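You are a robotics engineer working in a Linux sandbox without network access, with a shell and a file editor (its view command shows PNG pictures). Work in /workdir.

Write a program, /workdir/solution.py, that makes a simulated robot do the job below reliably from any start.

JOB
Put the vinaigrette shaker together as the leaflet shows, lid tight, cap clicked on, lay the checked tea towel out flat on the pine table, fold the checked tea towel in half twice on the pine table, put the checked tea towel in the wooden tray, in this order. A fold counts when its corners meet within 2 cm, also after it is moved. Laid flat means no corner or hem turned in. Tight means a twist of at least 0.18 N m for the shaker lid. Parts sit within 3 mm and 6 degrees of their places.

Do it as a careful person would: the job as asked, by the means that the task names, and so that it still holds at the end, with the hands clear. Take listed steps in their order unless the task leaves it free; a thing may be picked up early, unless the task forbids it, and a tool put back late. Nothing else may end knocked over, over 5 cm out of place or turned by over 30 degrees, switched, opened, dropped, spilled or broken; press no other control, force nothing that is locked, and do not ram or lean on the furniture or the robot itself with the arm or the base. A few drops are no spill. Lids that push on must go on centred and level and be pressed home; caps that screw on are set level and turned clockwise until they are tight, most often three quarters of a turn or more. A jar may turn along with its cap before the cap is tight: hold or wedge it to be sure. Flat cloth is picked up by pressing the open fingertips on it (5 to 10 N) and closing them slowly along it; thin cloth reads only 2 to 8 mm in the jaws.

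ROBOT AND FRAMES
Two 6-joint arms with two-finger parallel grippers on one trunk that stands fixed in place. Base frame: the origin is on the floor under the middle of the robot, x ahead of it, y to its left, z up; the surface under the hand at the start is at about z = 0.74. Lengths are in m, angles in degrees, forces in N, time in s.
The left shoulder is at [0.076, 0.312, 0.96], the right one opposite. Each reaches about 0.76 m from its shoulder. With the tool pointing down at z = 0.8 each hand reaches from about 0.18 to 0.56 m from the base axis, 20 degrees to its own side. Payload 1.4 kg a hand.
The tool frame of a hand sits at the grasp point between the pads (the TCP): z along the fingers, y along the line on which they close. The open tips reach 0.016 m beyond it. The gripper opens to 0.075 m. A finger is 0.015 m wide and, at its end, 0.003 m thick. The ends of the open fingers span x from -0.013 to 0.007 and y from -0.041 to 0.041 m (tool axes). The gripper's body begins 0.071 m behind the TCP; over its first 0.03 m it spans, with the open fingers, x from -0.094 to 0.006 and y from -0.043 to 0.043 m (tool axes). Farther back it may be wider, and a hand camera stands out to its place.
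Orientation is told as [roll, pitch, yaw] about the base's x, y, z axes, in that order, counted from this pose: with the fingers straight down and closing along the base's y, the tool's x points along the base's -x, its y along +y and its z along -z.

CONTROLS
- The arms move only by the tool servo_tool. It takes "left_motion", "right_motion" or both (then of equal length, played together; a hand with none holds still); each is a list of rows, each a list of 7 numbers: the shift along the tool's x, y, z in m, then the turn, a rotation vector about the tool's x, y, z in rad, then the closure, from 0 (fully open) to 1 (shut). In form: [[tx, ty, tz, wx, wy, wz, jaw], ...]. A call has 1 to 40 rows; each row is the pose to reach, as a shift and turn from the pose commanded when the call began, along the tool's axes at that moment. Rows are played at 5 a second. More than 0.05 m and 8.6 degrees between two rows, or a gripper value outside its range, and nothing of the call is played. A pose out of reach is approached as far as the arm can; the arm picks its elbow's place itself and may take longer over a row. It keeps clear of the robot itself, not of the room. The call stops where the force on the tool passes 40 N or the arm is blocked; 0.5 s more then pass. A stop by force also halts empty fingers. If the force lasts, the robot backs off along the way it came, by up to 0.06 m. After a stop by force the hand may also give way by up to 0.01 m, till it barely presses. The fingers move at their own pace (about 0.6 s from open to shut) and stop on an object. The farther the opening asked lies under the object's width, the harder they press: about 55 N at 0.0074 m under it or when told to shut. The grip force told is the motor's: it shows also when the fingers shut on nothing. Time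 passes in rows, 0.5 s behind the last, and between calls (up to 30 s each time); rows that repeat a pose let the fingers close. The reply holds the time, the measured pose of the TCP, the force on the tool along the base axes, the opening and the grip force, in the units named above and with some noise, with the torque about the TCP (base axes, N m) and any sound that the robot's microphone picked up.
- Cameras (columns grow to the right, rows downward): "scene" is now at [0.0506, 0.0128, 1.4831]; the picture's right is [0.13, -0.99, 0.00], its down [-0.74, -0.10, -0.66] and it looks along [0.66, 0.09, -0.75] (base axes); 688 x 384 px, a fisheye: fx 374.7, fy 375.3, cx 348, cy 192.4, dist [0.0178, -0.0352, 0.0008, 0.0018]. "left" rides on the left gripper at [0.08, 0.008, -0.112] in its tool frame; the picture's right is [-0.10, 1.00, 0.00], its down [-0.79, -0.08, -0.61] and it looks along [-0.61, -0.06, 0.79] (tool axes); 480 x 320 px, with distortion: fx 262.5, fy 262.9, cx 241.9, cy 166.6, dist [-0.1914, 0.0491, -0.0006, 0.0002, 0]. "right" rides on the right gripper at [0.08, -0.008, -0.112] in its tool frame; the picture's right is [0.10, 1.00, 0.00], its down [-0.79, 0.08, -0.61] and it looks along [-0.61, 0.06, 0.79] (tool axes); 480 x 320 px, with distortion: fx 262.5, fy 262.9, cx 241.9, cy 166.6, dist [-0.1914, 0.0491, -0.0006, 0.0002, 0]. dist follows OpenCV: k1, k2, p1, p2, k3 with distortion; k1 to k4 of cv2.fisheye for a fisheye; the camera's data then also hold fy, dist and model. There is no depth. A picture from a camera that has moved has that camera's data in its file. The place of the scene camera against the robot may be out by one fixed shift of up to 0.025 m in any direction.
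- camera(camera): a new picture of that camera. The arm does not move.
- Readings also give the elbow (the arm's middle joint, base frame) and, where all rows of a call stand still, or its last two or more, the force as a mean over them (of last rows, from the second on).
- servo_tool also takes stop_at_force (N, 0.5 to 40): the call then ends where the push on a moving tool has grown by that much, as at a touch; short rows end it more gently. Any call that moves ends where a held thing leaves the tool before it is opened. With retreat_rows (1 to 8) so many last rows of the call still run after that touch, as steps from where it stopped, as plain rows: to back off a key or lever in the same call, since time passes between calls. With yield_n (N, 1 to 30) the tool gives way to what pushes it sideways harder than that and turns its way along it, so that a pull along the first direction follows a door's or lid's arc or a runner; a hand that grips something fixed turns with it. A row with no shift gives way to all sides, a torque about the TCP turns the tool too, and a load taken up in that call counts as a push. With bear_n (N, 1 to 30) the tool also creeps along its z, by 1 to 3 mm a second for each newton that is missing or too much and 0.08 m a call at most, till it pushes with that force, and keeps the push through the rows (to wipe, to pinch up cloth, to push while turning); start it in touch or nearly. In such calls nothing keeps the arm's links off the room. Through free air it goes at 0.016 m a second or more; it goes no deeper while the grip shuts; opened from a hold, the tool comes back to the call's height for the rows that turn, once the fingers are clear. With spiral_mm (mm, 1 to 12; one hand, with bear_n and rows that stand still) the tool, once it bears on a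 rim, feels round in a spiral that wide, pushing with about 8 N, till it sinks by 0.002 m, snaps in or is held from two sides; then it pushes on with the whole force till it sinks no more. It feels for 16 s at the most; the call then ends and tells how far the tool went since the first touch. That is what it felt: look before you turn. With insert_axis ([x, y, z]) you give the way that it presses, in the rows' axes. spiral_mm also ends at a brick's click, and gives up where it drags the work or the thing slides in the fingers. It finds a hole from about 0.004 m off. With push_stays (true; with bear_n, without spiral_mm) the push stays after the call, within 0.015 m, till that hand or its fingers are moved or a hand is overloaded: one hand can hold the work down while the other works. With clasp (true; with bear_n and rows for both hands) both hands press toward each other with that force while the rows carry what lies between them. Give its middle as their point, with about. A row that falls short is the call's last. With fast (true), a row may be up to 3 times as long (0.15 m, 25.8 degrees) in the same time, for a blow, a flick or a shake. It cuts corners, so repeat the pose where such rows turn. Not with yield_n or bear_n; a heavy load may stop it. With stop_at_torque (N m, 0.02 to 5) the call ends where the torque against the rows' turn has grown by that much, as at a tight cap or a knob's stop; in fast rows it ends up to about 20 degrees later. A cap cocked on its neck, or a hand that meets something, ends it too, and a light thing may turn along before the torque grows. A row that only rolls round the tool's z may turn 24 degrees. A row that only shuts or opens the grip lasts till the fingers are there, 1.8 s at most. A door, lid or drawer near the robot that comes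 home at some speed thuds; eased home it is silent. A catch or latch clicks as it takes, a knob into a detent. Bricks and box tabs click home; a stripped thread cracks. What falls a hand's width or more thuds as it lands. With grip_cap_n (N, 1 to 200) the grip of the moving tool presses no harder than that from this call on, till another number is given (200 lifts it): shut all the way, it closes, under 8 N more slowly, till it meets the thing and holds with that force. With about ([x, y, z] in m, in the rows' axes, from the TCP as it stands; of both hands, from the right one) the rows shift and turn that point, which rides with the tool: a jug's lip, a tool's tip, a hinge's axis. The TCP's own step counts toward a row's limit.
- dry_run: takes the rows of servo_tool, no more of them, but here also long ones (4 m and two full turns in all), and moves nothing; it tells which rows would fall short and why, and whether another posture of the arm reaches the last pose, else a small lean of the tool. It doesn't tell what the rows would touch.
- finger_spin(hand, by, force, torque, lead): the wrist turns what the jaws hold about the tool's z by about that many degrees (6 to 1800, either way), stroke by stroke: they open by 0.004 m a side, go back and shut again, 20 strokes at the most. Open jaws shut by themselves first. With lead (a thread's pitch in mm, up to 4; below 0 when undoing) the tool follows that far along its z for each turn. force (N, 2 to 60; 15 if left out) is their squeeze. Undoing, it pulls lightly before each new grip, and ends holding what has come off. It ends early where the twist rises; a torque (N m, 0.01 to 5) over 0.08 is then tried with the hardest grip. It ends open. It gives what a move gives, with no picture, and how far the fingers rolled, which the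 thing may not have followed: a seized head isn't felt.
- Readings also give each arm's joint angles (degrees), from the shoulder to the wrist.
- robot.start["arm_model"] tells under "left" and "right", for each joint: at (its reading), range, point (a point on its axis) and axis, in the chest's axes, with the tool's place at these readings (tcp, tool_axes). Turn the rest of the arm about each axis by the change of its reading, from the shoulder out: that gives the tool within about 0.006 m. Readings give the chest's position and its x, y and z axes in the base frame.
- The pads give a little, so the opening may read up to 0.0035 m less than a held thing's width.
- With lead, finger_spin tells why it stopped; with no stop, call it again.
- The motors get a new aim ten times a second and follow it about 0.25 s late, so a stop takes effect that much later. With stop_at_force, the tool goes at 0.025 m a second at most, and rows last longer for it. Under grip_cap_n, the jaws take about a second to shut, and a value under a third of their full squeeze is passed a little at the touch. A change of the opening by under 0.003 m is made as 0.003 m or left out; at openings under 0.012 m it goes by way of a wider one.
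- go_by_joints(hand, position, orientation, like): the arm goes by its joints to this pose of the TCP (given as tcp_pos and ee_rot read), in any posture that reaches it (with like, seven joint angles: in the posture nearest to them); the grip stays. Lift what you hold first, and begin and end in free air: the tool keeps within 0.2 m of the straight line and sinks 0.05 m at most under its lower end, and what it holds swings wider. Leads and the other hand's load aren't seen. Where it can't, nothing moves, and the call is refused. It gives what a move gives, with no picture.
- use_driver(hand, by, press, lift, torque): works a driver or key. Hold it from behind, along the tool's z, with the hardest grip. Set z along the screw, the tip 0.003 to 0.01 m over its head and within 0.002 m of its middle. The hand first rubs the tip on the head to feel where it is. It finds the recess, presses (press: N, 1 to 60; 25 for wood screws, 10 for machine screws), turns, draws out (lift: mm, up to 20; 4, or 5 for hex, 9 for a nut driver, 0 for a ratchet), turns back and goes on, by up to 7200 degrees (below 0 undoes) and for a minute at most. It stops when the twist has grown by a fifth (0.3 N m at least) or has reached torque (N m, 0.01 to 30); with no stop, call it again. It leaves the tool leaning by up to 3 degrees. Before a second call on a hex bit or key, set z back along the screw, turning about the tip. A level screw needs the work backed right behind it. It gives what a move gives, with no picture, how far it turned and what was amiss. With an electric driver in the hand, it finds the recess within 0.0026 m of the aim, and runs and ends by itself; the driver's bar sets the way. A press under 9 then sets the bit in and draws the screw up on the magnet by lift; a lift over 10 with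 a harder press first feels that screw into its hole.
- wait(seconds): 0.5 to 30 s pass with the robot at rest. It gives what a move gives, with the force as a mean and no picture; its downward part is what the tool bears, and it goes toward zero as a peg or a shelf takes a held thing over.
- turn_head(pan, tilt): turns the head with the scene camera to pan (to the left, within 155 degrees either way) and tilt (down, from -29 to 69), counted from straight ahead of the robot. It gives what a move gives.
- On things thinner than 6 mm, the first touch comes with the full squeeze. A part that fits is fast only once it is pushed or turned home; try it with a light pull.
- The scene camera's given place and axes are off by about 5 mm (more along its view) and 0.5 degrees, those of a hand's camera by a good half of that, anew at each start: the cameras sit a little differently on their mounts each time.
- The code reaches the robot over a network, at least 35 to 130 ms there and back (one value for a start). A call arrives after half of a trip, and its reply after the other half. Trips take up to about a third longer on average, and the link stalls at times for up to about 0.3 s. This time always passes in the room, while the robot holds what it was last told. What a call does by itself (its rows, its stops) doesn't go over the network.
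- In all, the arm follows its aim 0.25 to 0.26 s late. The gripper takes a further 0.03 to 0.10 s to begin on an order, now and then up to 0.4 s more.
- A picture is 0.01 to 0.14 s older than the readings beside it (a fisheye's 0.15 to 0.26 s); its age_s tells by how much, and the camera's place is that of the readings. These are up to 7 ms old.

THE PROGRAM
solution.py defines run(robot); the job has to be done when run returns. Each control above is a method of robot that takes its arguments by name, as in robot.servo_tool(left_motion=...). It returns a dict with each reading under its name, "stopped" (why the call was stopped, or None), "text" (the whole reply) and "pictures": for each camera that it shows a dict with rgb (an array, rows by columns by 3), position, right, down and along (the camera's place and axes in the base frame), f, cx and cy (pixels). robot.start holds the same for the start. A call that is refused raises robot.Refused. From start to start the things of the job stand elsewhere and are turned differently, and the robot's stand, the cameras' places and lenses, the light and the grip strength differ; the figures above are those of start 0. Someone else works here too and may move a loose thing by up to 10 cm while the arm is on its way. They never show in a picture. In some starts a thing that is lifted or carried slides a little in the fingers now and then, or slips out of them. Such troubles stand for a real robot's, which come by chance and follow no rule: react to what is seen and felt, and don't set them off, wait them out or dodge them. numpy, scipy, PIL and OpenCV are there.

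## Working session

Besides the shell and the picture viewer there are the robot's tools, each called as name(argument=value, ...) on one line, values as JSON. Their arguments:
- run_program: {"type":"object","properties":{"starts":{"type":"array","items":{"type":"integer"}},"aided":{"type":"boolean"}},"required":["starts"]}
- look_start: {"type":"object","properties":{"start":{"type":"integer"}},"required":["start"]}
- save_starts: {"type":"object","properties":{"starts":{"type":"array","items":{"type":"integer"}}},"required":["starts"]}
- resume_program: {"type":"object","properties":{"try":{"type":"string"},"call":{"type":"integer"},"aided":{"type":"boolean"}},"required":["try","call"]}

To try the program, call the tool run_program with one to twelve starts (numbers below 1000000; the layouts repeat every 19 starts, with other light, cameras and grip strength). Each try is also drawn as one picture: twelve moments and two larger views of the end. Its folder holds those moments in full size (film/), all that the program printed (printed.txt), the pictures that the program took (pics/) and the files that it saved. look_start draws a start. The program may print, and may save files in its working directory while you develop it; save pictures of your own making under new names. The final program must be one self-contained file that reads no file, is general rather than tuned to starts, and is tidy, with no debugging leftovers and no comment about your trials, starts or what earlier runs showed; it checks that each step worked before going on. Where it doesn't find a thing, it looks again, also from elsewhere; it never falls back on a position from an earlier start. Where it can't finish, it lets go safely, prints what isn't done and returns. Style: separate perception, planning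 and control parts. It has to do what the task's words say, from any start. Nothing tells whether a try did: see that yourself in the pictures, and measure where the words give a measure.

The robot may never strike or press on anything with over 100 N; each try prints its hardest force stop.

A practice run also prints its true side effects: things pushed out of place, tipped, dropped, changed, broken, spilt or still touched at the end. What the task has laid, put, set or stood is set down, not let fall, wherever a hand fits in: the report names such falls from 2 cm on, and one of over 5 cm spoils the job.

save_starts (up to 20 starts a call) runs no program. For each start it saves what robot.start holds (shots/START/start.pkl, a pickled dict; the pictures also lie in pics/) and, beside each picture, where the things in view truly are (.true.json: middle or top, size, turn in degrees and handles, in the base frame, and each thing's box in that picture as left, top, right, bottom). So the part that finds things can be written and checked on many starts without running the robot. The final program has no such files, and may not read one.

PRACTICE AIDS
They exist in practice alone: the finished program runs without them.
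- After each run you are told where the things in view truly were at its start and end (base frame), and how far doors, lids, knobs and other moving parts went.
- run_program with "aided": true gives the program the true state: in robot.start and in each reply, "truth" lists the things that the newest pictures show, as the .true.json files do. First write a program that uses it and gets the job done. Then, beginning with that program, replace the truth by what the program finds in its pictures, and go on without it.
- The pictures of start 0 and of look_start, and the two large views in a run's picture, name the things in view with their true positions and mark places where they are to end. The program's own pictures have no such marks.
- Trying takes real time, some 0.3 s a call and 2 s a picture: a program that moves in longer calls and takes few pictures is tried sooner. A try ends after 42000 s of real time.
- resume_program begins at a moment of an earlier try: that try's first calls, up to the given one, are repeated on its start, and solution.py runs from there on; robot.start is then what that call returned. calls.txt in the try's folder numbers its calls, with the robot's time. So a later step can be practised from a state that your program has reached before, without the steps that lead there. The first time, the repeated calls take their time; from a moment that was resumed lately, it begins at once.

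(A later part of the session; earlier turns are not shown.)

View /workdir/view/a.png

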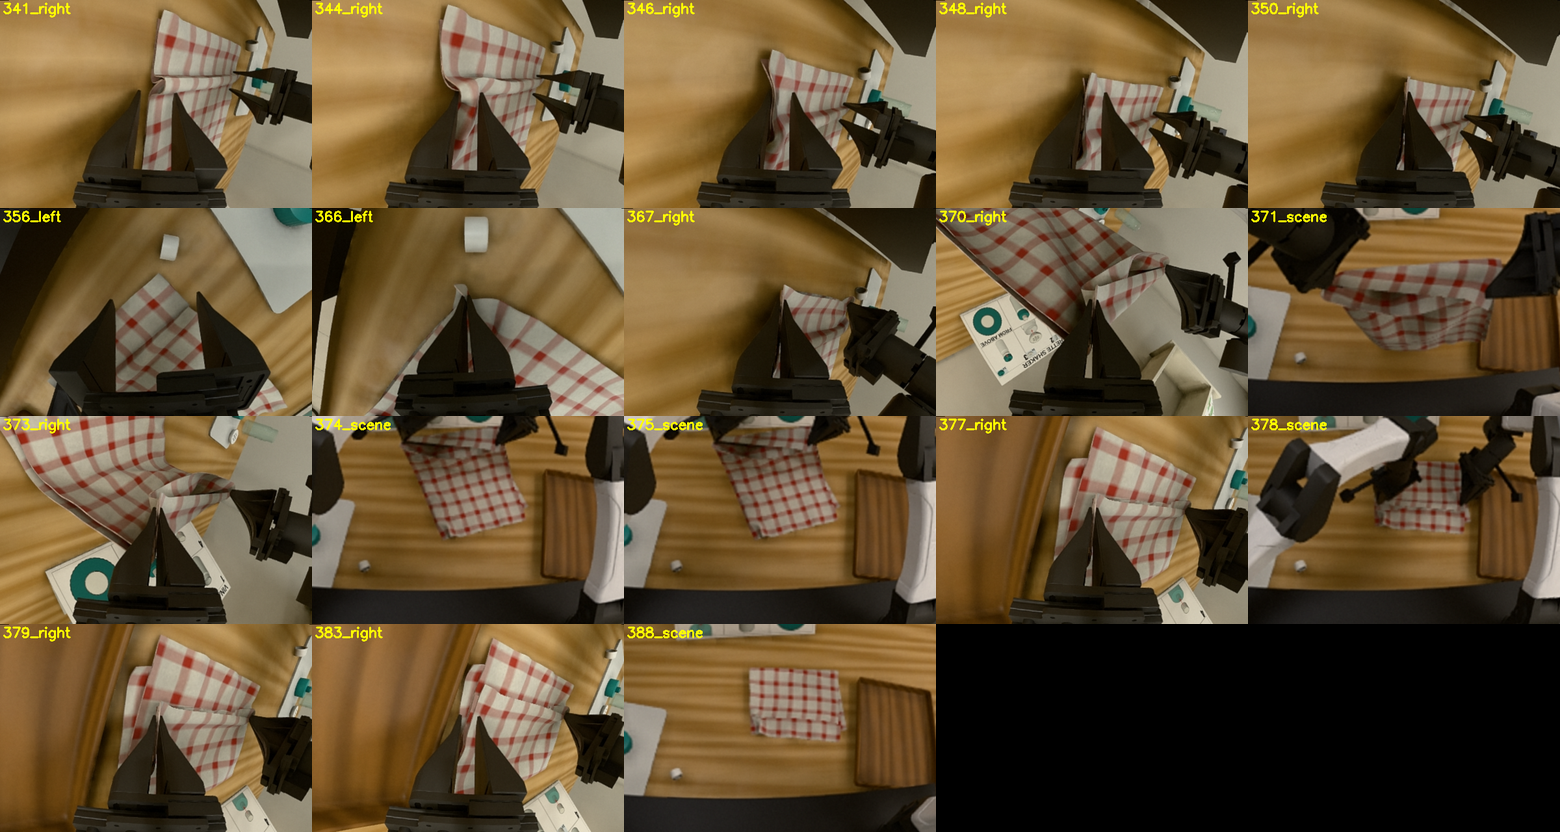

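```bash
cd /workdir/dev; grep -n "carry\|hanging\|apex\|>" ../runs/126_start159/trace.txt | tail -12 | cut -c1-260; python3 - <<'E'
from env import *
log=load_log('126_start159')
for v in log['views'][-14:-5]: print(v.call, mm(np.array(v.truth['checked tea towel']['own_corners'])-(0,0,.74)))
E
python3 - <<'E'
from PIL import Image
a=Image.open('/workdir/runs/126_start159/pics/371_scene.png'); b=Image.open('/workdir/runs/126_start159/pics/370_right.png')
c=Image.new('RGB',(1032+576,576)); c.paste(a.resize((1032,576)),(0,0)); c.paste(b.resize((576,384)),(1032,0)); c.save('/workdir/view/a.png')
E
```

```text
27:[319] carry 0.081 [(14, 12, -55, 0), (48, 48, 9, 0)]
28:[320] carry 0.09 [(28, 28, -55, 0), (52, 52, 8, 0)]
29:[323] hanging [[197, -165, 364], [203, -165, 365], [240, -248, 106], [235, -255, 127]] [([-5, -3, 0], {0: [-30, 0, -11], 1: [-24, 0, -10]})]
31:[323] carry 0.119 [(24, 13, -55, 0), (49, 45, 8, 0)]
32:[326] apex [[459, -168, 158], [466, -167, 157], [360, -259, 2], [397, -270, 9]] [([-2, -1, 1], {0: [-25, -5, 2], 1: [-18, -4, 1]})]
33:[327] apex [-37, 11] [378, -264, 746] 16.2
34:[327] carry 0.086 [(22, 3, -55, 0), (44, 37, 8, 0)]
303 [[219, -123, 24], [225, -121, 21], [578, -135, 1], [571, -139, 2]]
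309 [[219, -123, 25], [225, -122, 22], [578, -135, 1], [571, -139, 2]]
318 [[219, -123, 25], [224, -121, 22], [578, -135, 1], [571, -139, 2]]
319 [[219, -123, 25], [224, -121, 22], [578, -135, 1], [571, -139, 2]]
322 [[197, -165, 364], [203, -165, 365], [245, -248, 106], [239, -255, 126]]
323 [[197, -165, 364], [203, -165, 365], [240, -248, 106], [235, -255, 127]]
325 [[459, -168, 158], [466, -167, 157], [360, -259, 2], [397, -270, 9]]
326 [[459, -168, 158], [466, -167, 157], [360, -259, 2], [397, -270, 9]]
327 [[459, -168, 158], [466, -167, 157], [360, -259, 2], [397, -270, 9]]
```

View /workdir/view/a.png

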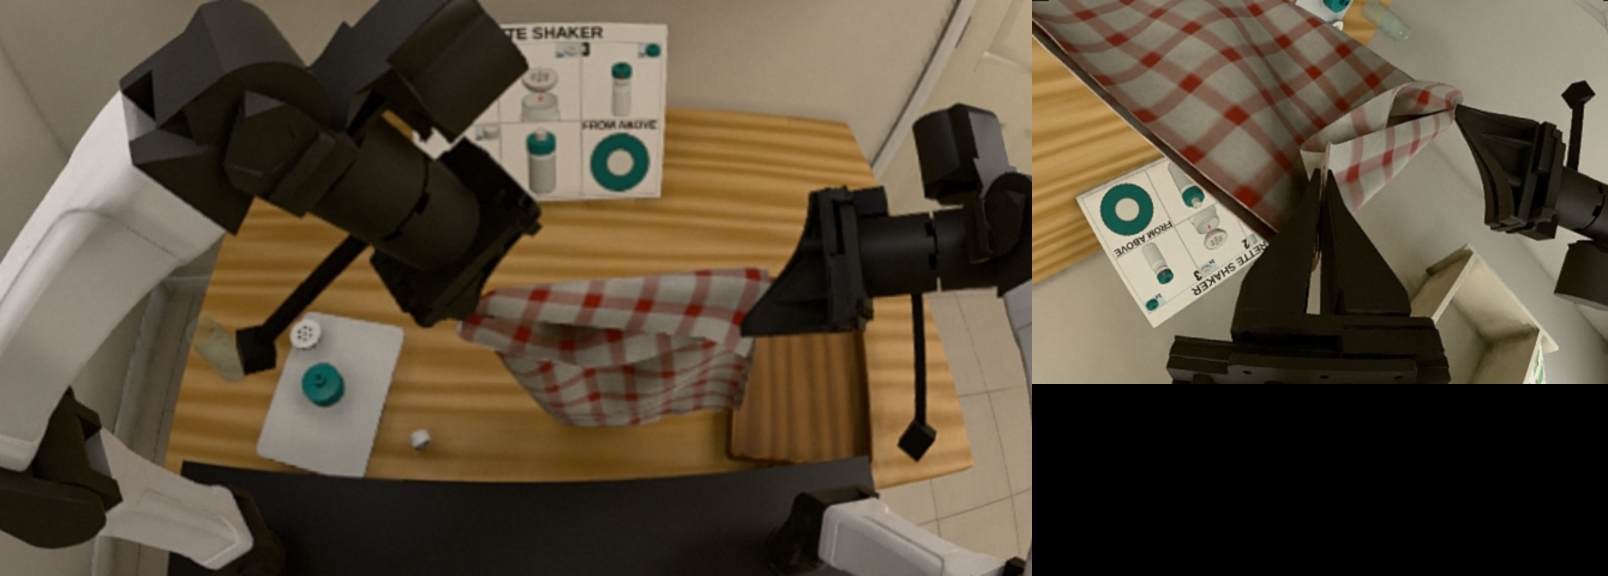

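```bash
cd /workdir/dev; python3 - <<'E'
s=open('y8.py').read()
s=s.replace("end=0.014,drag=0.03):","end=0.014,drag=0.03,roll=90,tilt=70):")
s=s.replace("        job.carry(ways,push","""        for k,(u,h) in enumerate(stations): ways[R][k]=ways[R][k].toward(Station(ways[R][k].point,way+roll,heading(way+85)*tilt),np.interp(h,(0.02,0.13),(0,1)))
        job.carry(ways,push""")
s=s.replace("    job.carry({a:[replace(station_of(a),point=fingertips(a)+vec(0.04,0,0.1))] for a in rig.arms},hold=0)\n","    go((fingertips(R)-job.offs[R])[:2],way,[(0.025,0.05),(0.04,0.13),(0.04,0.25)],hold=0)\n")
s=s.replace("spy('hanging',R,None)","spy('hanging')").replace("; held(job,'held',way)","").replace("spy('down',R,None)","spy('down',R)").replace("spy('apex',R,None)","spy('apex',R)")
open('y8.py','w').write(s)
E
B='slay(job,at=(0.3,-0.17)); slay(job,at=(0.3,-0.17),roll=80,tilt=45,bow=-0.015,lead=0.06); leave(job)'; ./mk.sh y8.py Spreader "$B" 126_start159:held2; python3 dry.py y8.py Spreader "slay(job,at=(0.3,-0.17))" 126_start159:held2 2>&1 | cut -c1-110| head -40
```

```text
resume 126_start159 call 319 t 777.7
Traceback (most recent call last):
  File "/workdir/dev/dry.py", line 6, in <module>
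    g=vars(sol_dev); g.update(job=job,rig=rig,L=L,R=R); exec(open(sys.argv[1]).read(),g); exec(sys.argv[3],g);
                                                                                          ~~~~^^^^^^^^^^^^^^^
  File "<string>", line 1, in <module>
  File "<string>", line 41, in slay
KeyError: <sol_dev.Arm object at 0x7fda2e3f4910>
```

resume_program(try="126_start159", call=319, aided=true)

```text
start 159: the program ran to its end; ended at 855 s after 25 calls; force stops 0; side effects: none; picture: runs/127_start159/film.png
truly, at the start (base frame, m): vinaigrette shaker middle [0.412, 0.199, 0.807], turned 68.0 degrees; strainer insert middle [0.397, 0.331, 0.754], turned -109.0 degrees; shaker lid middle [0.308, 0.271, 0.766], turned 86.0 degrees; spout cap middle [0.28, 0.192, 0.753], turned -58.0 degrees; checked tea towel middle [0.34, -0.112, 0.767], its own corners [[0.363, -0.172, 0.741], [0.219, -0.064, 0.741], [0.258, -0.163, 0.745], [0.501, -0.062, 0.741]], 16% lying open; pine table top [0.535, -0.1, 0.74], turned -90.0 degrees; linen tray top [0.331, -0.417, 0.745], turned -102.0 degrees; prep board middle [0.312, 0.282, 0.743], turned -100.0 degrees; wooden tray middle [0.331, -0.417, 0.755], turned -102.0 degrees
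truly, at the end (base frame, m): vinaigrette shaker middle [0.346, 0.449, 0.8], turned 108.0 degrees; strainer insert middle [0.397, 0.331, 0.754], turned -109.0 degrees; shaker lid middle [0.315, 0.288, 0.766], turned 83.0 degrees; spout cap middle [0.242, 0.142, 0.753], turned 121.0 degrees; checked tea towel middle [0.512, -0.088, 0.747], its own corners [[0.467, -0.156, 0.757], [0.479, -0.162, 0.754], [0.463, -0.181, 0.741], [0.501, -0.151, 0.741]], 32% lying open; pine table top [0.535, -0.1, 0.74], turned -90.0 degrees; linen tray top [0.331, -0.417, 0.745], turned -102.0 degrees; wooden tray middle [0.331, -0.417, 0.755], turned -102.0 degrees; prep board middle [0.312, 0.282, 0.743], turned -100.0 degrees
[319] offs [[22, 209, 0], [15, 8, 0]]
[322] hangs [[0 2] [-47 -84] [-46 -79]] z [350 357 144 165] max 234
[325] apex [-65, -8] [484, -278, 743] 33.8
[327] down [[6 0] [-72 -28] [-15 -50]] z [22 22 1 8] max 85 slid [-43, -36]
[330] hangs [[0 0] [40 -73] [39 -78]] z [355 360 131 158] max 244
[333] apex [-40, -28] [480, -166, 742] 44.5
[335] down [[2 -1] [-15 -19] [24 9]] z [18 18 1 1] max 48 slid [3, -1]
[339] out [[12 -6] [-3 -25] [35 5]] z [17 15 1 1] max 48
[344] fold2 [234, 250] [[12 -6] [-4 -25] [34 5]] z [17 14 1 1] max 48
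real 233 calls 344
```

```bash
cd /workdir/dev; python3 p.py 127 4 0.8 0 0
```

```text
11
```

View /workdir/view/a.png

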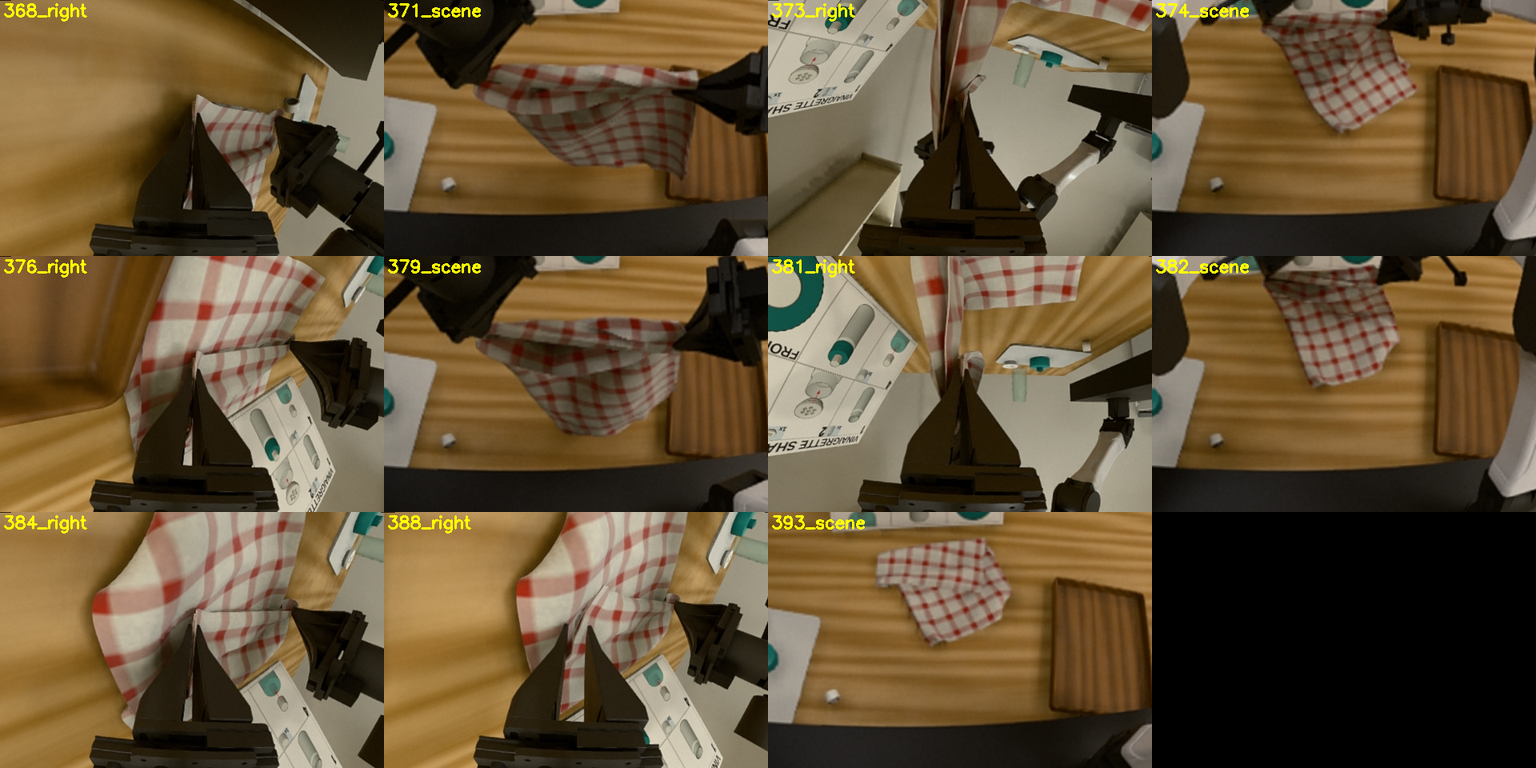

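```bash
cd /workdir/dev; B='slay(job,at=(0.3,-0.17),roll=-90); slay(job,at=(0.3,-0.17),roll=-75,tilt=45,bow=-0.015,lead=0.06); leave(job)'; ./mk.sh y8.py Spreader "$B" 126_start159:held2; cat dry.py
```

```text
resume 126_start159 call 319 t 777.7
"""dry.py LIB CLASS 'body' RUN:CHECKPOINT : runs a body on a kinematic robot that always sees the checkpoint's scene picture"""
from fake import *
run,cp=sys.argv[4].split(':'); run=glob.glob(f'/workdir/runs/{run}*')[0].split('/')[-1]
rig=FakeRig(run,cp); layout,parts=rig.extra[:2]; job=getattr(sol_dev,sys.argv[2])(rig,layout,parts.values()); L,R=rig.arms; sol_dev.PARTS[0]=parts
rig.view=[v for v in rig.L['views'] if v.fisheye and v.call<=rig.L['states'][cp][0]][-1]; sol_dev.TRUTH.update(rig.view.truth); rig.room=job.room
g=vars(sol_dev); g.update(job=job,rig=rig,L=L,R=R); exec(open(sys.argv[1]).read(),g); exec(sys.argv[3],g); print('rows',rig.rows)
```

resume_program(try="126_start159", call=319, aided=true)

```text
start 159: the program ran to its end; ended at 853 s after 25 calls; force stops 0; side effects: none; picture: runs/128_start159/film.png
truly, at the start (base frame, m): vinaigrette shaker middle [0.412, 0.199, 0.807], turned 68.0 degrees; strainer insert middle [0.397, 0.331, 0.754], turned -109.0 degrees; shaker lid middle [0.308, 0.271, 0.766], turned 86.0 degrees; spout cap middle [0.28, 0.192, 0.753], turned -58.0 degrees; checked tea towel middle [0.34, -0.112, 0.767], its own corners [[0.363, -0.172, 0.741], [0.219, -0.064, 0.741], [0.258, -0.163, 0.745], [0.501, -0.062, 0.741]], 16% lying open; pine table top [0.535, -0.1, 0.74], turned -90.0 degrees; linen tray top [0.331, -0.417, 0.745], turned -102.0 degrees; prep board middle [0.312, 0.282, 0.743], turned -100.0 degrees; wooden tray middle [0.331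, -0.417, 0.755], turned -102.0 degrees
truly, at the end (base frame, m): vinaigrette shaker middle [0.346, 0.449, 0.8], turned 108.0 degrees; strainer insert middle [0.397, 0.331, 0.754], turned -109.0 degrees; shaker lid middle [0.315, 0.288, 0.766], turned 83.0 degrees; spout cap middle [0.242, 0.142, 0.753], turned 121.0 degrees; checked tea towel middle [0.439, -0.126, 0.744], its own corners [[0.351, -0.229, 0.747], [0.362, -0.241, 0.743], [0.324, -0.227, 0.741], [0.339, -0.233, 0.742]], 27% lying open; pine table top [0.535, -0.1, 0.74], turned -90.0 degrees; linen tray top [0.331, -0.417, 0.745], turned -102.0 degrees; wooden tray middle [0.331, -0.417, 0.755], turned -102.0 degrees; prep board middle [0.312, 0.282, 0.743], turned -100.0 degrees
[319] offs [[22, 209, 0], [15, 8, 0]]
[322] hangs [[1 1] [5 -32] [10 -24]] z [394 390 44 50] max 351
[325] apex [-13, -3] [312, -212, 741] 3.7
[327] down [[6 1] [-25 -1] [-12 -1]] z [23 21 1 1] max 37 slid [-23, 3]
[330] hangs [[2 -2] [0 -75] [5 -69]] z [387 383 57 63] max 338
[333] apex [-16, 3] [362, -232, 742] 7.7
[335] down [[6 1] [-33 2] [-18 -4]] z [25 22 1 2] max 44 slid [-29, 2]
[339] out [[11 -12] [-27 2] [-12 -4]] z [7 3 1 2] max 41
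[344] fold2 [193, 257] [[11 -12] [-27 2] [-12 -4]] z [7 3 1 2] max 41
real 229 calls 344
```

```bash
cd /workdir/dev; python3 p.py 128 4 0.8 1 0
```

```text
11
```

View /workdir/view/a.png

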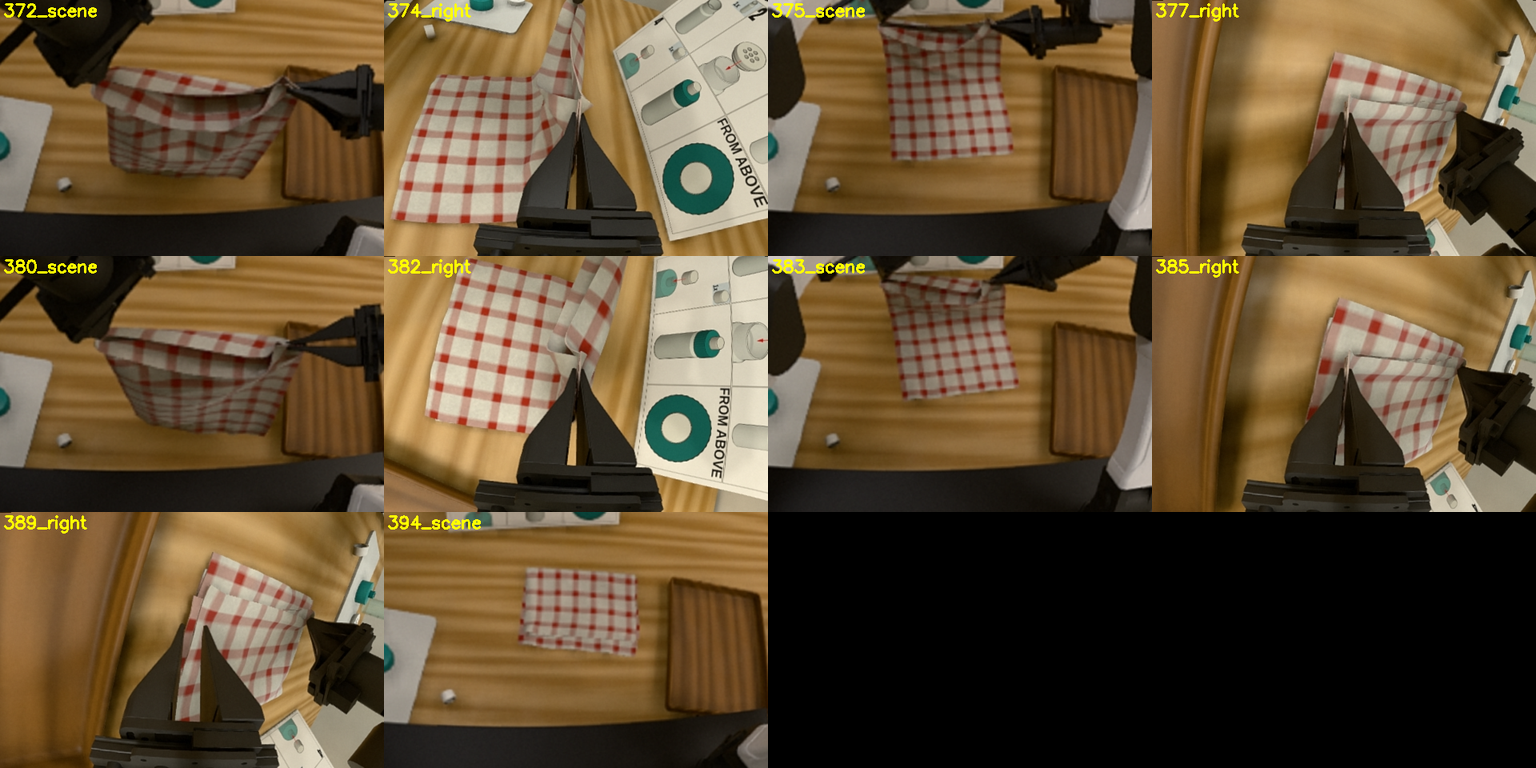

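```bash
cd /workdir/dev; cp -r src src_bak_128; python3 - <<'E'
from ed import *
f='60_towel.py'
print(open('ed.py').read())
E
cat y2.py | tail -22; sed -n 1,70p src/23_layout.py; grep -n "def \|^class " src/20_view.py src/10_geometry.py src/30_planning.py | cut -d: -f3- | tr -s ' ' | tr '\n' ';'; python3 - <<'E'
from env import *
for r in ('121','123','124','126'):
    log=load_log(r+'_start159',False); print(r,[c[2]['right_opening'] for c in log['calls'] if 0<c[2].get('right_opening',0)<0.004][:9])
E
```

```text
def sub(f,a,b,n=1):
    f='/workdir/dev/src/'+f if '/' not in f else f
    s=open(f).read(); assert s.count(a)==n,(f,a,s.count(a)); open(f,'w').write(s.replace(a,b))
def cut(f,a,b,new):
    """replace from start of a up to (not including) b; b=None: to the end"""
    f='/workdir/dev/src/'+f if '/' not in f else f
    s=open(f).read(); assert s.count(a)==1,(f,a,s.count(a)); i=s.index(a); j=len(s) if b is None else s.index(b,i+len(a)); open(f,'w').write(s[:i]+new+s[j:])

def cycle(job):
    S=job.spread(); mark('flat',job); trace('flat',round(now()),mm(C()[:,2]-TABLE),*sides()[1:6:2],level=0)
    S=F1(other(job,Folder),S,back=pick(25,40),drag=pick(0.02,0.05))
    S=F2(other(job,Folder),S,gap=pick(0.056,0.07),force=pick(9,16),**pick(dict(inset=0.011,pitch=27),dict(inset=0.018,pitch=9)),wipe=pick(0,0.05))
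    ST(other(job,Stower),S,flatten=pick(True,False))
def towels(job):
    with contextlib.suppress(OutOfTime):
        for CYC[0] in range(12):
            try: cycle(job)
            except Trouble as t:
                trace('TROUBLE',str(t)[:60],traceback.extract_tb(t.__traceback__)[3].name,level=0)
                job.grips={a:Grip(station_of(a),0,0) for a in job.rig.arms if a.gap<0.004}; job.free_hands()
def body(robot):
    global RNG
    RNG=np.random.default_rng(int(robot.start['pictures']['scene']['rgb'].sum()))
    rig=Rig(robot); layout,views=calibrate(rig); job=ShakerJob(rig,layout,views); arm=rig.left
    for kind in sorted(job.parts,key=lambda k:not k.tall):
        if kind in job.parts and plan_spread(layout).distance(job.parts[kind].middle)<0.03+0.07*kind.tall:
            try:
                part=job.upright(kind); job.pick(kind,plan_grasp(arm,part,job.room(kind))); job.put(standing(kind,plan_stand(arm,job.room())))
            except Trouble as t: trace('clearing',t); job.free_hands()
    park(rig); PARTS[0]=job.parts; trace('cleared',now()); towels(Spreader(rig,layout,job.parts.values()))


def largest_piece(mask, weight=None):
    labels, count = ndimage.label(mask)
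    if not count:
        return mask
    return labels == 1 + np.argmax(ndimage.sum(mask if weight is None else weight, labels, range(1, count + 1)))


def convex_hull(mask):
    hull = np.zeros(mask.shape, np.uint8)
    if mask.any():
        cv2.fillConvexPoly(hull, cv2.convexHull(cv2.findNonZero(mask.astype(np.uint8))), 1)
    return hull > 0


def towel_mask(view, grid, white_ground, board=None, z=TABLE + 0.002):
    """The cells that the towel covers.

    Over `white_ground` only its red tells it from the rest; over the cells of the `board`, its warmer white too.
    """
    colours, reach = Colours(view), round(0.016 / grid.cell)
    lit = view.from_above((colours.brightness > 0.2).astype(np.float32), grid, z) > 0.9
    cloth, red, blue = (view.from_above(cue, grid, z) for cue in (colours.cloth, colours.red, colours.blue))
    checks = lit & (cloth > 0.55) & (red > 0.075)
    body = grown(grown(checks, reach), -reach)
    body = largest_piece(grown(grown(body, -1), 1))
    if board is not None and (board & lit & ~grown(body, reach)).sum() > 50 and body.any():
        levels = np.median(blue[board & lit & ~grown(body, reach)]), np.percentile(blue[body], 90)
        white_ground = white_ground & ~(board & (blue < np.mean(levels)) & (levels[0] > levels[1] + 0.07))
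    least = max(0.55, 0.6 * np.median(cloth[body])) if body.any() else 0.55
    mask = body | lit & (cloth > least) & (red > -0.06) & grown(body, 2 * reach) & ~white_ground
    return ndimage.binary_fill_holes(largest_piece(grown(grown(mask, -2), 2) | body, body))


class Layout:
    """What stays put on the table, as maps on the WORKTOP grid."""

    def __init__(self, view, board, tray):
        self.board, self.tray = board, tray
        colours, points = Colours(view), WORKTOP.points(TABLE)
        cloth = view.from_above(colours.cloth, WORKTOP)
        lit = view.from_above(colours.brightness, WORKTOP) > 0.35
        pine = grown(grown(lit & (cloth < 0.45), -3), 3)
        rows = pine[(points[:, 0, 0] > 0.2) & (points[:, 0, 0] < 0.6)].mean(0) > 0.15
        self.table = convex_hull(np.tile(rows, (len(points), 1)))
        on_board = board.distance(points) < 0.008
        towel = towel_mask(view, WORKTOP, on_board | (points[..., 0] > 0.6))
        paper = grown(grown(lit & (cloth > 0.7) & self.table & (points[..., 0] > 0.56) & ~grown(towel, 1), -9), 9)
        self.leaflet = convex_hull(largest_piece(paper)) if paper.sum() > 300 else points[..., 0] > 0.62
        self.leaflet = convex_hull(self.leaflet | np.roll(self.leaflet, 2, 0) & (points[..., 0] > 0.6))
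        self.heap = towel_mask(view, WORKTOP, np.ones(WORKTOP.shape, bool))
        self.bare = self.table & ~self.leaflet & (tray.distance(points) > 0)
        self.bare[[0, -1]] = self.bare[:, [0, -1]] = False
        self.heights = np.maximum.reduce([
            BOARD_HEIGHT * (board.distance(points) < 0),
            TRAY_HEIGHT * (abs(tray.distance(points) + 0.003) < 0.008),
            np.minimum(3.2 * WORKTOP.cell * ndimage.distance_transform_edt(self.leaflet) + 0.03, 0.27) * self.leaflet])

    @staticmethod
    def at(points, image):
        """The values of a WORKTOP map under these points."""
        cells = np.moveaxis(WORKTOP.cells(points), -1, 0)
        return ndimage.map_coordinates(image.astype(np.float32), cells, order=0, mode="nearest")

    def towel(self, view, grid):
        points = grid.points(0)
        edge = self.board.distance(points)
        white = (edge < 0.005) | (self.at(points, grown(self.leaflet, 1) | ~self.table) > 0)
        return towel_mask(view, grid, white, edge < -0.004)
def camera_pose(picture):;def corrected(pose, error):;class View:; def __init__(self, picture, pose, q=None, hand=None):; def smooth(self, sigma=0.7):; def project(self, points, pose=None):; def rays(self, pixels):; def on_level(self, pixels, z):; def shows(self, pixels, border=2):; def from_above(self, image, grid, z=TABLE):;class Grid:; def shape(self):; def points(self, z):; def place(self, cells):; def cells(self, places):;def sample(image, pixels):;def disc(radius):;def grown(mask, radius):;class Colours:; def __init__(self, view):;def steepest_fall(image, pixels, normals, reach):;def robust_fit(misses, priors, x, spread, scale, weight=1.0):; def linearised(function):;class Slab:; def axes(self):; def at(self, along, across, z=TABLE):; def corners(self):; def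 distance(self, points):; def outline(self, spacing, inset=0.0):;def best_rectangle(inside, around, grid, size, yaws):;def find_board(view):;def find_tray(view):;def fingertip_pixels(view, mount):;class Trouble(Exception):;class Dropped(Trouble):;def vec(*parts):;def norm(v):;def unit(v):;def heading(angle):;def bearing(v):;def wrap(angle, period=360):;def angle_between(a, b):;def at_height(point, z):;def rotation(rotvec):;def rotvec_of(matrix):;def rotation_between(a, b):;def cross2(a, b):;def tool_axes(yaw, lean=0.0, toward=None):;class Pose:; def shifted(self, shift):; def raised(self, height):; def backed(self, distance):; def turned(self, turn, about):; def toward(self, other, share):; def to_base(self, points):; def to_local(self, points):; def then(self, local):; def inverse(self):;class Chain:; def __init__(self, side):; def frames(self, q):; def forward(self, q):; def balls(self, q):; def inverse(self, pose):; def true_pose(self, q, errors):; def reading_for(self, pose, errors):; def _sag(q):; def margin(self, q):; def deflection(self, q, force):; def play(self, q):;def box_points(x, y, z):;def gripper_points(gap):;def platform_gaps(points):;class Room:; def __init__(self, layout, parts, heap=True):; def distance(self, points):; def clearance(self, pose, gap):; def elbow_room(self, places):;def body_gaps(balls):;def arm_gaps(postures):;def arm_gap(arms, poses):;def leant_into_reach(arm, pose, margin=5, about=None):;def reaching(arm, point, yaw=None, lean=0.0):;def overhead(arm, pose, height=OVERHEAD):;def parking(arm):;def board_viewpoints(arm, board):;def tray_viewpoints(arm, tray):;def search_viewpoints(arm, board, wide):;def close_viewpoints(arm, part, room):;class Grasp:;def gap_for(kind):;def awkwardness(arm, pose, room, gap, rise=0.04, sink=0.0):;def best(options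):;def spun(pose, angle):;def plan_grasp(arm, part, room):;def plan_placing(arm, grip, goal, room, roll=None, step=5):;def free_places(arm, room, radius, clear):;def plan_site(arm, room, bottle):;def plan_stand(arm, room):;def standing(kind, foot):;class Move:;def fallen_grasps(arm, part, room, pitches, wanted):;def turned_in_hand(part, grasp, turn, place):;def raisings(arm, part, site, room):;def relayings(arm, part, site, room):;def plan_raising(arm, part, room):;def screwing_grasp(arm, point):;def screwing(arm, centre, angle):;def bottle_hold(arm, shaker):;121 [0.0022, 0.0022, 0.0022, 0.0022, 0.0022, 0.0022, 0.0022, 0.0022]
123 [0.0025, 0.0025, 0.0025, 0.0025, 0.0025, 0.0025, 0.0025, 0.0025, 0.0025]
124 [0.0022, 0.0022, 0.0022, 0.0022, 0.0022, 0.0022, 0.0022, 0.0022, 0.0022]
126 [0.0025, 0.0025, 0.0025, 0.0025, 0.0025, 0.0025, 0.0025, 0.0025, 0.0025]
```

```bash
cd /workdir/dev; python3 - <<'E'
from ed import *
f='60_towel.py'
sub(f,'''    def take_ridges(self, sheet, ridges):
        """Pinches {arm: Ridge}, after a close look at each place."""
        gap, inwards = self.RIDGE_GAP, {arm: sheet.yaw + ridge.inward for arm, ridge in ridges.items()}
''','''    def approach(self, poses):
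        """Hovers over {arm: Pose}. A hand that holds the towel leans out of the way."""
        if None in poses.values():
            raise Trouble("the towel's edge is out of reach")
        for holder, (arm, pose) in itertools.product(self.grips, poses.items()):
            self.rig.straight({holder: giving_way(self.rig.arms, holder, arm, [pose, overhead(arm, pose, pose.p[2] + 0.065)])}, pace=0.012)
        self.hover(poses)

    def press_ridges(self, sheet, ridges, gap):
        """Sets the open fingers down for {arm: Ridge}, after a close look at each place. Returns what `pinch` takes."""
        inwards = {arm: sheet.yaw + ridge.inward for arm, ridge in ridges.items()}
''')
cut(f,'''        if None in poses.values():
            raise Trouble("the towel's edge is out of reach")
        for holder, (arm, pose) in itertools.product(self.grips, poses.items()):
            self.rig.straight({holder: giving_way(self.rig.arms, holder, arm, [pose, overhead(arm, pose, pose.p[2] + 0.065)])}, pace=0.012)
        self.hover(poses)
        for arm, ridge''','''            cloth, inward = self.glance''','''        self.approach(poses)
        for arm, ridge in ridges.items():
''')
sub(f,'''        sags = self.press_on(poses, gap, self.RIDGE_FORCE, 0.0015)
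        self.level(poses, gap)
        self.pinch(inwards, sags)
''','''        sags = self.press_on(poses, gap, 10, 0.0015)
        self.level(poses, gap)
        return inwards, sags
''')
sub(f,"    RIDGE_GAP, RIDGE_FORCE = 0.056, 9\n","")
s=open('src/'+f).read(); i=s.index('class Folder('); j=s.index('class Stower(')
open('src/'+f,'w').write(s[:i].rstrip()+'\n')
open('src/64_stow.py','w').write('\n\n'+s[j:].replace("self.take_ridges(sheet, {right: Ridge(sheet.size / 2 * (1, 0), 180, inset, 10)})","self.pinch(*self.press_ridges(sheet, {right: Ridge(sheet.size / 2 * (1, 0), 180, inset, 10)}, 0.056))").replace("self.RIDGE_GAP","0.056"))
open('src/62_folds.py','w').write('''

class FirstFold(ClothHandler):
    """Halves the towel by lifting it along its middle, so that both halves hang, and laying it down again."""

    WAY, PULL = 80, 2.5

    def take_middle(self, sheet):
        """Pinches the middles of the long hems. Returns the length between the hands."""
        for arm, aside in zip(self.rig.arms, (-0.001, -0.004)):
            ridge = Ridge(vec(-arm.side * sheet.size[0] / 2, aside), 90 - 90 * arm.side)
            self.pinch(*self.press_ridges(sheet, {arm: ridge}, 0.06))
        return norm((fingertips(self.rig.left) - fingertips(self.rig.right))[:2])

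    def lift(self, height):
        starts = {arm: station_of(arm) for arm in self.rig.arms}
        across = unit(at_height(starts[self.rig.left].point - starts[self.rig.right].point, 0))
        for level, pace in ((0.03, 0.008), (height, 0.02)):
            self.carry({arm: [replace(start, point=at_height(start.point, TABLE + level + self.grips[arm].sag))]
                        for arm, start in starts.items()}, pace, hold=0, push={arm: across * arm.side * self.PULL for arm in starts})

    def lay(self, span, drop):
        """Lays both hanging halves out toward the board. The fingers end pointing back at them."""
        crease, along = vec(0.41, min(lane(self.layout)[1] - 0.06, 0.06), TABLE), heading(self.WAY)
        stations = laying(drop, 0.025, 0.015)
        stations[0] = stations[0][0], drop + 0.045
        outward = {arm: heading(self.WAY + 90 * arm.side) for arm in self.rig.arms}
        ways = {arm: [self.grips[arm].station(crease + way * span / 2 + along * ahead + UP * height, bearing(-way),
                                              -along * np.interp(height, (0.02, 0.1), (40, 0))) for ahead, height in stations]
                for arm, way in outward.items()}
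        push = {arm: way * self.PULL for arm, way in outward.items()}
        self.carry({arm: way[:1] for arm, way in ways.items()}, 0.02, hold=5, push=push)
        self.carry({arm: way[1:] for arm, way in ways.items()}, 0.012, push=push)

    def leave_crease(self):
        """Lets go of the crease and wipes it over."""
        arms = self.rig.arms
        self.rig.relax(*arms)
        self.grips.clear()
        self.work_jaws({arm: arm.target for arm in arms}, 0.02, rows=4)
        self.carry({arm: [replace(station_of(arm), point=station_of(arm).point + heading(self.WAY) * 0.05)] for arm in arms}, 0.012)
        self.release(*arms, gap=0.02)
        park(self.rig)

    def fold(self, sheet):
        """Folds the flat sheet and returns the halved one."""
        span, drop = self.take_middle(sheet), sheet.half(1) - 0.022
        self.lift(drop + 0.045)
        self.lay(span, drop)
        self.leave_crease()
        return Sheet(self.survey(), 0)


class SecondFold(ClothHandler):
    """Halves the towel again: hangs it by its near end, lays the far end down and brings the held end over it.

    A pinch from above would shift the two loose layers against each other, so the right hand takes them by their faces.
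    """

    RUCK, BITE, FLAP = 0.085, 0.01, 0.02
    PINCH_GAP, PINCHED, PINCH_INSET = 0.04, 0.044, 0.014
    TRAY_ROOM, PULL = 0.15, 2

    def raise_ruck(self, sheet):
        """Gathers a ruck across the sheet, near its end and clear of the tray. Returns the place of its mouth."""
        (left, right), along = self.rig.arms, self.RUCK - sheet.size[0] / 2
        self.press_ridges(sheet, {right: Ridge(vec(along, -sheet.size[1] / 2), 90, 0.025, 13, 6),
                                  left: Ridge(vec(along, sheet.size[1] / 2), -90, 0.016, 10)}, 0.06)
        corner = sheet.corner(-1, -1).tip
        shift = vec(np.clip(0.255 - corner[0], 0.014, 0.035), max(lane(self.layout)[0] + self.TRAY_ROOM - corner[1], 0), 0)
        self.work_jaws({arm: arm.target.shifted(shift) for arm in self.rig.arms}, 0.03, rows=4 + round(shift[1] / 0.008))
        return at_height(fingertips(right) - heading(sheet.yaw + 90) * 0.025, TABLE)

    def flap(self, yaw):
        """How far the corner that the right hand has reached under stands out beside its fingertips."""
        tips = fingertips(self.rig.right)
        cloth = self.glance(self.rig.right, tips)
        corner = cloth.tip_toward(heading(yaw + 205), tips, 0.1)
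        if corner is None:
            raise Trouble("the towel is not where it was")
        trace("flap", mm(cloth.raised(corner.tip, tips[2] - 0.004) - tips), near_truth(tips, 0.1))  #DBG
        return (tips - cloth.raised(corner.tip, tips[2] - 0.004)) @ heading(yaw)

    def reach_under(self, mouth, yaw):
        """Slips a finger into the ruck, runs it along the hems to their corners and shuts the hand."""
        right, along, across = self.rig.right, heading(yaw), heading(yaw + 90)
        pose = scooping(mouth - across * 0.015, yaw, 0.03)
        self.rig.straight({right: right.pose.raised(0.008)}, pace=0.006, hold=0)
        self.rig.straight({right: right.target.raised(0.04)}, pace=0.012, hold=0, gap=0.04)
        self.rig.straight({right: pose.shifted(UP * 0.035 - across * 0.01)}, hold=0, gap=0.03)
        sag = self.press_on({right: pose}, 0.03, 5, 0.0015)[right]
        spy("mouth", right)  #DBG
        self.rig.straight({right: pose.shifted(across * 0.033 + UP * (sag + 0.002))}, pace=0.008, hold=0)
        self.rig.straight({right: right.target.raised(0.004)}, gap=0.018)
        self.rig.straight({right: right.target.shifted(across * 0.008 - along * 0.052)}, pace=0.005, hold=3)
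        for _ in range(2):
            if (rest := self.flap(yaw) - self.FLAP) > 0.005:
                self.rig.straight({right: right.target.shifted((0.15 * across - along) * min(rest, 0.025))}, pace=0.005, hold=3)
        self.work_jaws({right: right.target.shifted(-across * 0.003)}, 0, rows=4)
        self.grips[right] = Grip(station_of(right), yaw, sag)
        self.check_grips()

    def pinch_crease(self, corner, yaw):
        """Takes the near end of the first crease with the left hand."""
        left = self.rig.left
        self.rig.relax(left)
        self.rig.straight({left: left.target.raised(0.04)}, pace=0.012, hold=0)
        inside = heading(yaw) * (self.PINCHED - self.PINCH_GAP / 2) - heading(yaw + 90) * self.PINCH_INSET
        pose = plan_ridge(left, corner + inside, yaw - 90, self.room, self.PINCH_GAP, 10, 22)
        if pose is None:
            raise Trouble("the towel's edge is out of reach")
        self.rig.straight({left: overhead(left, pose, pose.p[2] + 0.065)}, hold=3, gap=WIDEST)
        seen = self.glance(left, corner).corner_toward(heading(yaw + 135), corner, 0.06)
        if seen is None:
            raise Trouble("the towel is not where it was")
        sags = self.press_on({left: pose.shifted(seen.tip - corner)}, self.PINCH_GAP, 9)
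        self.level([left], self.PINCH_GAP)
        self.pinch({left: yaw}, sags)

    def sweep(self, corner, yaw, way, pace, hold=3):
        """Takes the held edge along a way of (distance from a corner, height, slope at which the cloth leaves it)."""
        (left, right), along, across = self.rig.arms, heading(yaw), heading(yaw + 90)
        ways = {left: [], right: []}
        for (ahead, height, slope), arm in itertools.product(way, ways):
            inward = rotation(across * slope) @ along
            point = corner + along * ahead + UP * height + inward * self.spots[arm][0] + across * self.spots[arm][1]
            station = self.grips[arm].station(point, yaw)
            ways[arm].append(station.toward(Station(station.point, yaw - 90, heading(yaw + 85) * 70), slope / 90 * (arm is right)))
        self.carry(ways, pace, hold=hold, push={arm: across * arm.side * self.PULL for arm in ways})

    def lay_lower_half(self):
        """Hangs the towel and lays its far end out. Returns the corner of its loose hems and the bearing of these."""
        low, high = lane(self.layout)
        place = vec(0.31, min(low + self.TRAY_ROOM + 0.03, high - 0.27), TABLE)
        for _ in range(3):
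            self.sweep(place, 0, [(-0.04, 0.385, 90)], 0.025, hold=5)
            spy("hanging"); trace("hangs", *uv(0))  #DBG
            self.sweep(place, 0, [(-0.035, 0.347, 90), (0.01, 0.323, 90), (0.12, 0.275, 90), (0.245, 0.18, 90), (0.2, 0.176, 90)], 0.016)
            cloth = self.survey()
            ends = [cloth.corner_toward(heading(way)) for way in (135, -135)]
            trace("lower", [(e.sound, round(e.angle), mm(e.tip - place), near_truth(e.tip)) for e in ends if e])  #DBG
            if all(end and end.sound for end in ends) and abs(norm(ends[0].tip - ends[1].tip) - USUAL_TOWEL[1] / 2) < 0.02:
                return ends[1].tip, bearing(ends[0].tip - ends[1].tip) - 90
        raise Trouble("the towel's far end does not lie down flat")

    def lay_upper_half(self, corner, yaw):
        """Lays the held end on the other, and again with the crease elsewhere till their corners meet."""
        right, rise = self.rig.right, 0.011
        for _ in range(4):
            self.sweep(corner, yaw, folding_over(rise), 0.012)
            edge = fingertips(right) - heading(yaw) * self.spots[right][0] - heading(yaw + 90) * self.BITE
            lower = self.glance(right, edge).tip_toward(heading(yaw - 120), edge, 0.07)
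            if lower is None:
                raise Trouble("the towel is not where it was")
            corner, jut, aside = lower.tip, (edge - lower.tip) @ heading(yaw), (edge - lower.tip) @ heading(yaw + 90)
            trace("over", mm(rise), mm((jut, aside)), "true", two(yaw), level=0)  #DBG
            if abs(jut) < 0.005 and abs(aside) < 0.006:
                return
            rise += jut / 1.6
            self.sweep(corner, yaw, [(0.06, 0.08, 32), (0.13, 0.135, 72)], 0.016, hold=0)
        raise Trouble("the corners of the second fold do not come to meet")

    def leave_end(self, yaw):
        """The left hand opens toward the edge, so that its ridge unfolds, and the right one slips out sideways."""
        left, right = self.rig.arms
        self.rig.relax(left, right)
        self.grips.clear()
        self.work_jaws({right: right.target.raised(0.003)}, 0.014, rows=3)
        self.rig.straight({right: right.target.shifted(heading(yaw - 90) * 0.04 + UP * 0.005)}, pace=0.006, hold=0)
        self.work_jaws({left: left.target.shifted(-heading(yaw) * self.PINCH_GAP / 2)}, self.PINCH_GAP, rows=6)
        self.release(left, right, gap=self.PINCH_GAP)
        park(self.rig)

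    def take_end(self, sheet):
        left, right = self.rig.arms
        self.reach_under(self.raise_ruck(sheet), sheet.yaw)
        self.spots = {right: (self.flap(sheet.yaw), self.BITE), left: (self.PINCHED, 2 * sheet.half(1) - self.PINCH_INSET)}
        self.pinch_crease(at_height(fingertips(left), TABLE) + rotation(UP * sheet.yaw) @ vec(0.015 - self.RUCK, 0.016, 0), sheet.yaw)
        mark("held2", self); keep("spots", list(self.spots.values()), sheet.yaw)  #DBG
        corner = at_height(fingertips(left), TABLE) - rotation(UP * sheet.yaw) @ vec(self.PINCH_GAP / 2, self.spots[left][1], 0)
        self.sweep(corner, sheet.yaw, [(0, 0.06, 25), (0.04, 0.16, 90), (0.04, 0.27, 90)], 0.02, hold=0)

    def fold(self, sheet):
        """Folds the halved sheet and returns the quartered one, with its axis running from the corners to the new crease."""
        self.take_end(sheet)
        corner, yaw = self.lay_lower_half()
        self.lay_upper_half(corner, yaw)
        self.leave_end(yaw)
        return Sheet(self.survey(), yaw)
''')
f='32_cloth_planning.py'
open('src/'+f,'a').write('''

def scooping(point, yaw, gap):
    """The pose of a right hand that reaches under a hem which runs at the bearing `yaw`, with its lower fingertip on a point.

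    It leans so that its camera keeps off the robot.
    """
    axes = tool_axes(yaw, 45, yaw + 90) @ rotation(vec(0, 20, 0))
    return Pose(point - axes @ (TIPS - vec(0, gap / 2 + 0.002, 0)), axes)


def folding_over(rise):
    """The (distance from the lower edge, height, slope) stations of an edge that is laid back over cloth that lies.

    The more they `rise`, the longer the upper half gets. They end beyond the lower edge, which draws the upper half taut.
    """
    return [(0.2, 0.165 + rise, 90), (0.107, 0.124 + rise, 72), (0.048, 0.068 + rise / 2, 32), (-0.012, 0.014, 0)]
''')
f='26_cloth.py'
sub(f,"self.grid, self.mask = grid, layout.towel(view, grid)","self.grid, self.eye, self.mask = grid, view.pose.p, layout.towel(view, grid)")
sub(f,'''    def corner_near(self, guess''','''    def raised(self, point, z):
        """Where that which shows at a point of the table is if it has this height."""
        return point + (self.eye - point) * (z - point[2]) / (self.eye[2] - point[2])

    def corner_near(self, guess''')
s=open('y7.py').read()
open('y9.py','w').write(s[:s.index('C0=[')]+'''
def F2(job):
    S=Sheet(job.survey(),0); a=C(); ORD[0]=np.lexsort((a[:,2],a[:,0]>a[:,0].mean())); trace('f1',one(S.yaw),level=0)
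    S=other(job,SecondFold).fold(S); trace('fold2',mm(S.size),mm(S.raggedness()),two(S.yaw),level=0); mark('fold2',job); return S
''')
E
./mk.sh y9.py SecondFold 'F2(job)' 109_start159:afold1 109_start153:afold1 109_start158:afold1 109_start167:afold1; for s in 159 153 158 167; do python3 dry.py y9.py SecondFold 'S=Sheet(job.survey(),0); print(lane(job.layout),S.corner(-1,-1).tip,S.yaw); job.flap=lambda y:0.02; job.take_end(S); c=vec(0.31,min(lane(job.layout)[0]+0.18,lane(job.layout)[1]-0.27),TABLE); job.sweep(c,0,[(-0.04, 0.385, 90),(0.245, 0.18, 90)]+folding_over(0.011),0.02); job.leave_end(0)' 109_start$s:afold1 2>&1 | cut -c1-110| grep -v "guard 0.02[3-9] .* 0.0[3-9]"; done
```

```text
resume 109_start159 call 269 t 692.8
resume 109_start153 call 346 t 810.5
resume 109_start158 call 336 t 815.6
resume 109_start167 call 294 t 697.2
(np.float64(-0.2692124423042451), np.float64(0.1754289008069037)) [ 0.237 -0.14   0.74 ] 0.40003038420068293
rows 322
(np.float64(-0.29497719031687325), np.float64(0.1670734805464933)) [ 0.201 -0.133  0.74 ] -10.266277022740624
rows 323
(np.float64(-0.3252657653997402), np.float64(0.18090392734215846)) [ 0.215 -0.13   0.74 ] -1.1896730071695245
rows 319
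(np.float64(-0.33775341603686615), np.float64(0.16817737849842407)) [ 0.214 -0.115  0.74 ] -9.57892307224484
rows 321
```

resume_program(try="109_start159", call=269, aided=true)

```text
start 159: the program ran to its end; ended at 831 s after 60 calls; force stops 0; side effects: checked towel is still touched; picture: runs/129_start159/film.png
truly, at the start (base frame, m): vinaigrette shaker middle [0.412, 0.199, 0.807], turned 68.0 degrees; strainer insert middle [0.397, 0.331, 0.754], turned -109.0 degrees; shaker lid middle [0.308, 0.271, 0.766], turned 86.0 degrees; spout cap middle [0.28, 0.192, 0.753], turned -58.0 degrees; checked tea towel middle [0.34, -0.112, 0.767], its own corners [[0.363, -0.172, 0.741], [0.219, -0.064, 0.741], [0.258, -0.163, 0.745], [0.501, -0.062, 0.741]], 16% lying open; pine table top [0.535, -0.1, 0.74], turned -90.0 degrees; linen tray top [0.331, -0.417, 0.745], turned -102.0 degrees; prep board middle [0.312, 0.282, 0.743], turned -100.0 degrees; wooden tray middle [0.331, -0.417, 0.755], turned -102.0 degrees
truly, at the end (base frame, m): vinaigrette shaker middle [0.346, 0.449, 0.8], turned 108.0 degrees; strainer insert middle [0.397, 0.331, 0.754], turned -109.0 degrees; shaker lid middle [0.315, 0.288, 0.766], turned 83.0 degrees; spout cap middle [0.236, 0.15, 0.753], turned 119.0 degrees; checked tea towel middle [0.441, 0.058, 0.777], its own corners [[0.477, -0.051, 0.914], [0.425, 0.179, 0.75], [0.288, 0.054, 0.741], [0.358, -0.136, 0.746]], 37% lying open; pine table top [0.535, -0.1, 0.74], turned -90.0 degrees; linen tray top [0.331, -0.417, 0.745], turned -102.0 degrees; shaker leaflet middle [0.758, -0.026, 0.873], turned -87.0 degrees; prep board middle [0.312, 0.282, 0.743], turned -100.0 degrees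; wooden tray middle [0.331, -0.417, 0.755], turned -102.0 degrees
[270] f1 [7 -1] [7 4] z [1 5 1 2]
[329] ),two(S.yaw),level=0); mark('fold2',job); return S
  File "solution.py", line 3208, in fold
    corner, yaw = self.lay_lower_half()
                  ~~~~~~~~~~~~~~~~~~~^^
  File "solution.py", line 3166, in lay_lower_half
    raise Trouble("the towel's far end does not lie down flat")
<run_path>.Trouble: the towel's far end does not lie down flat

real 583 calls 329
```

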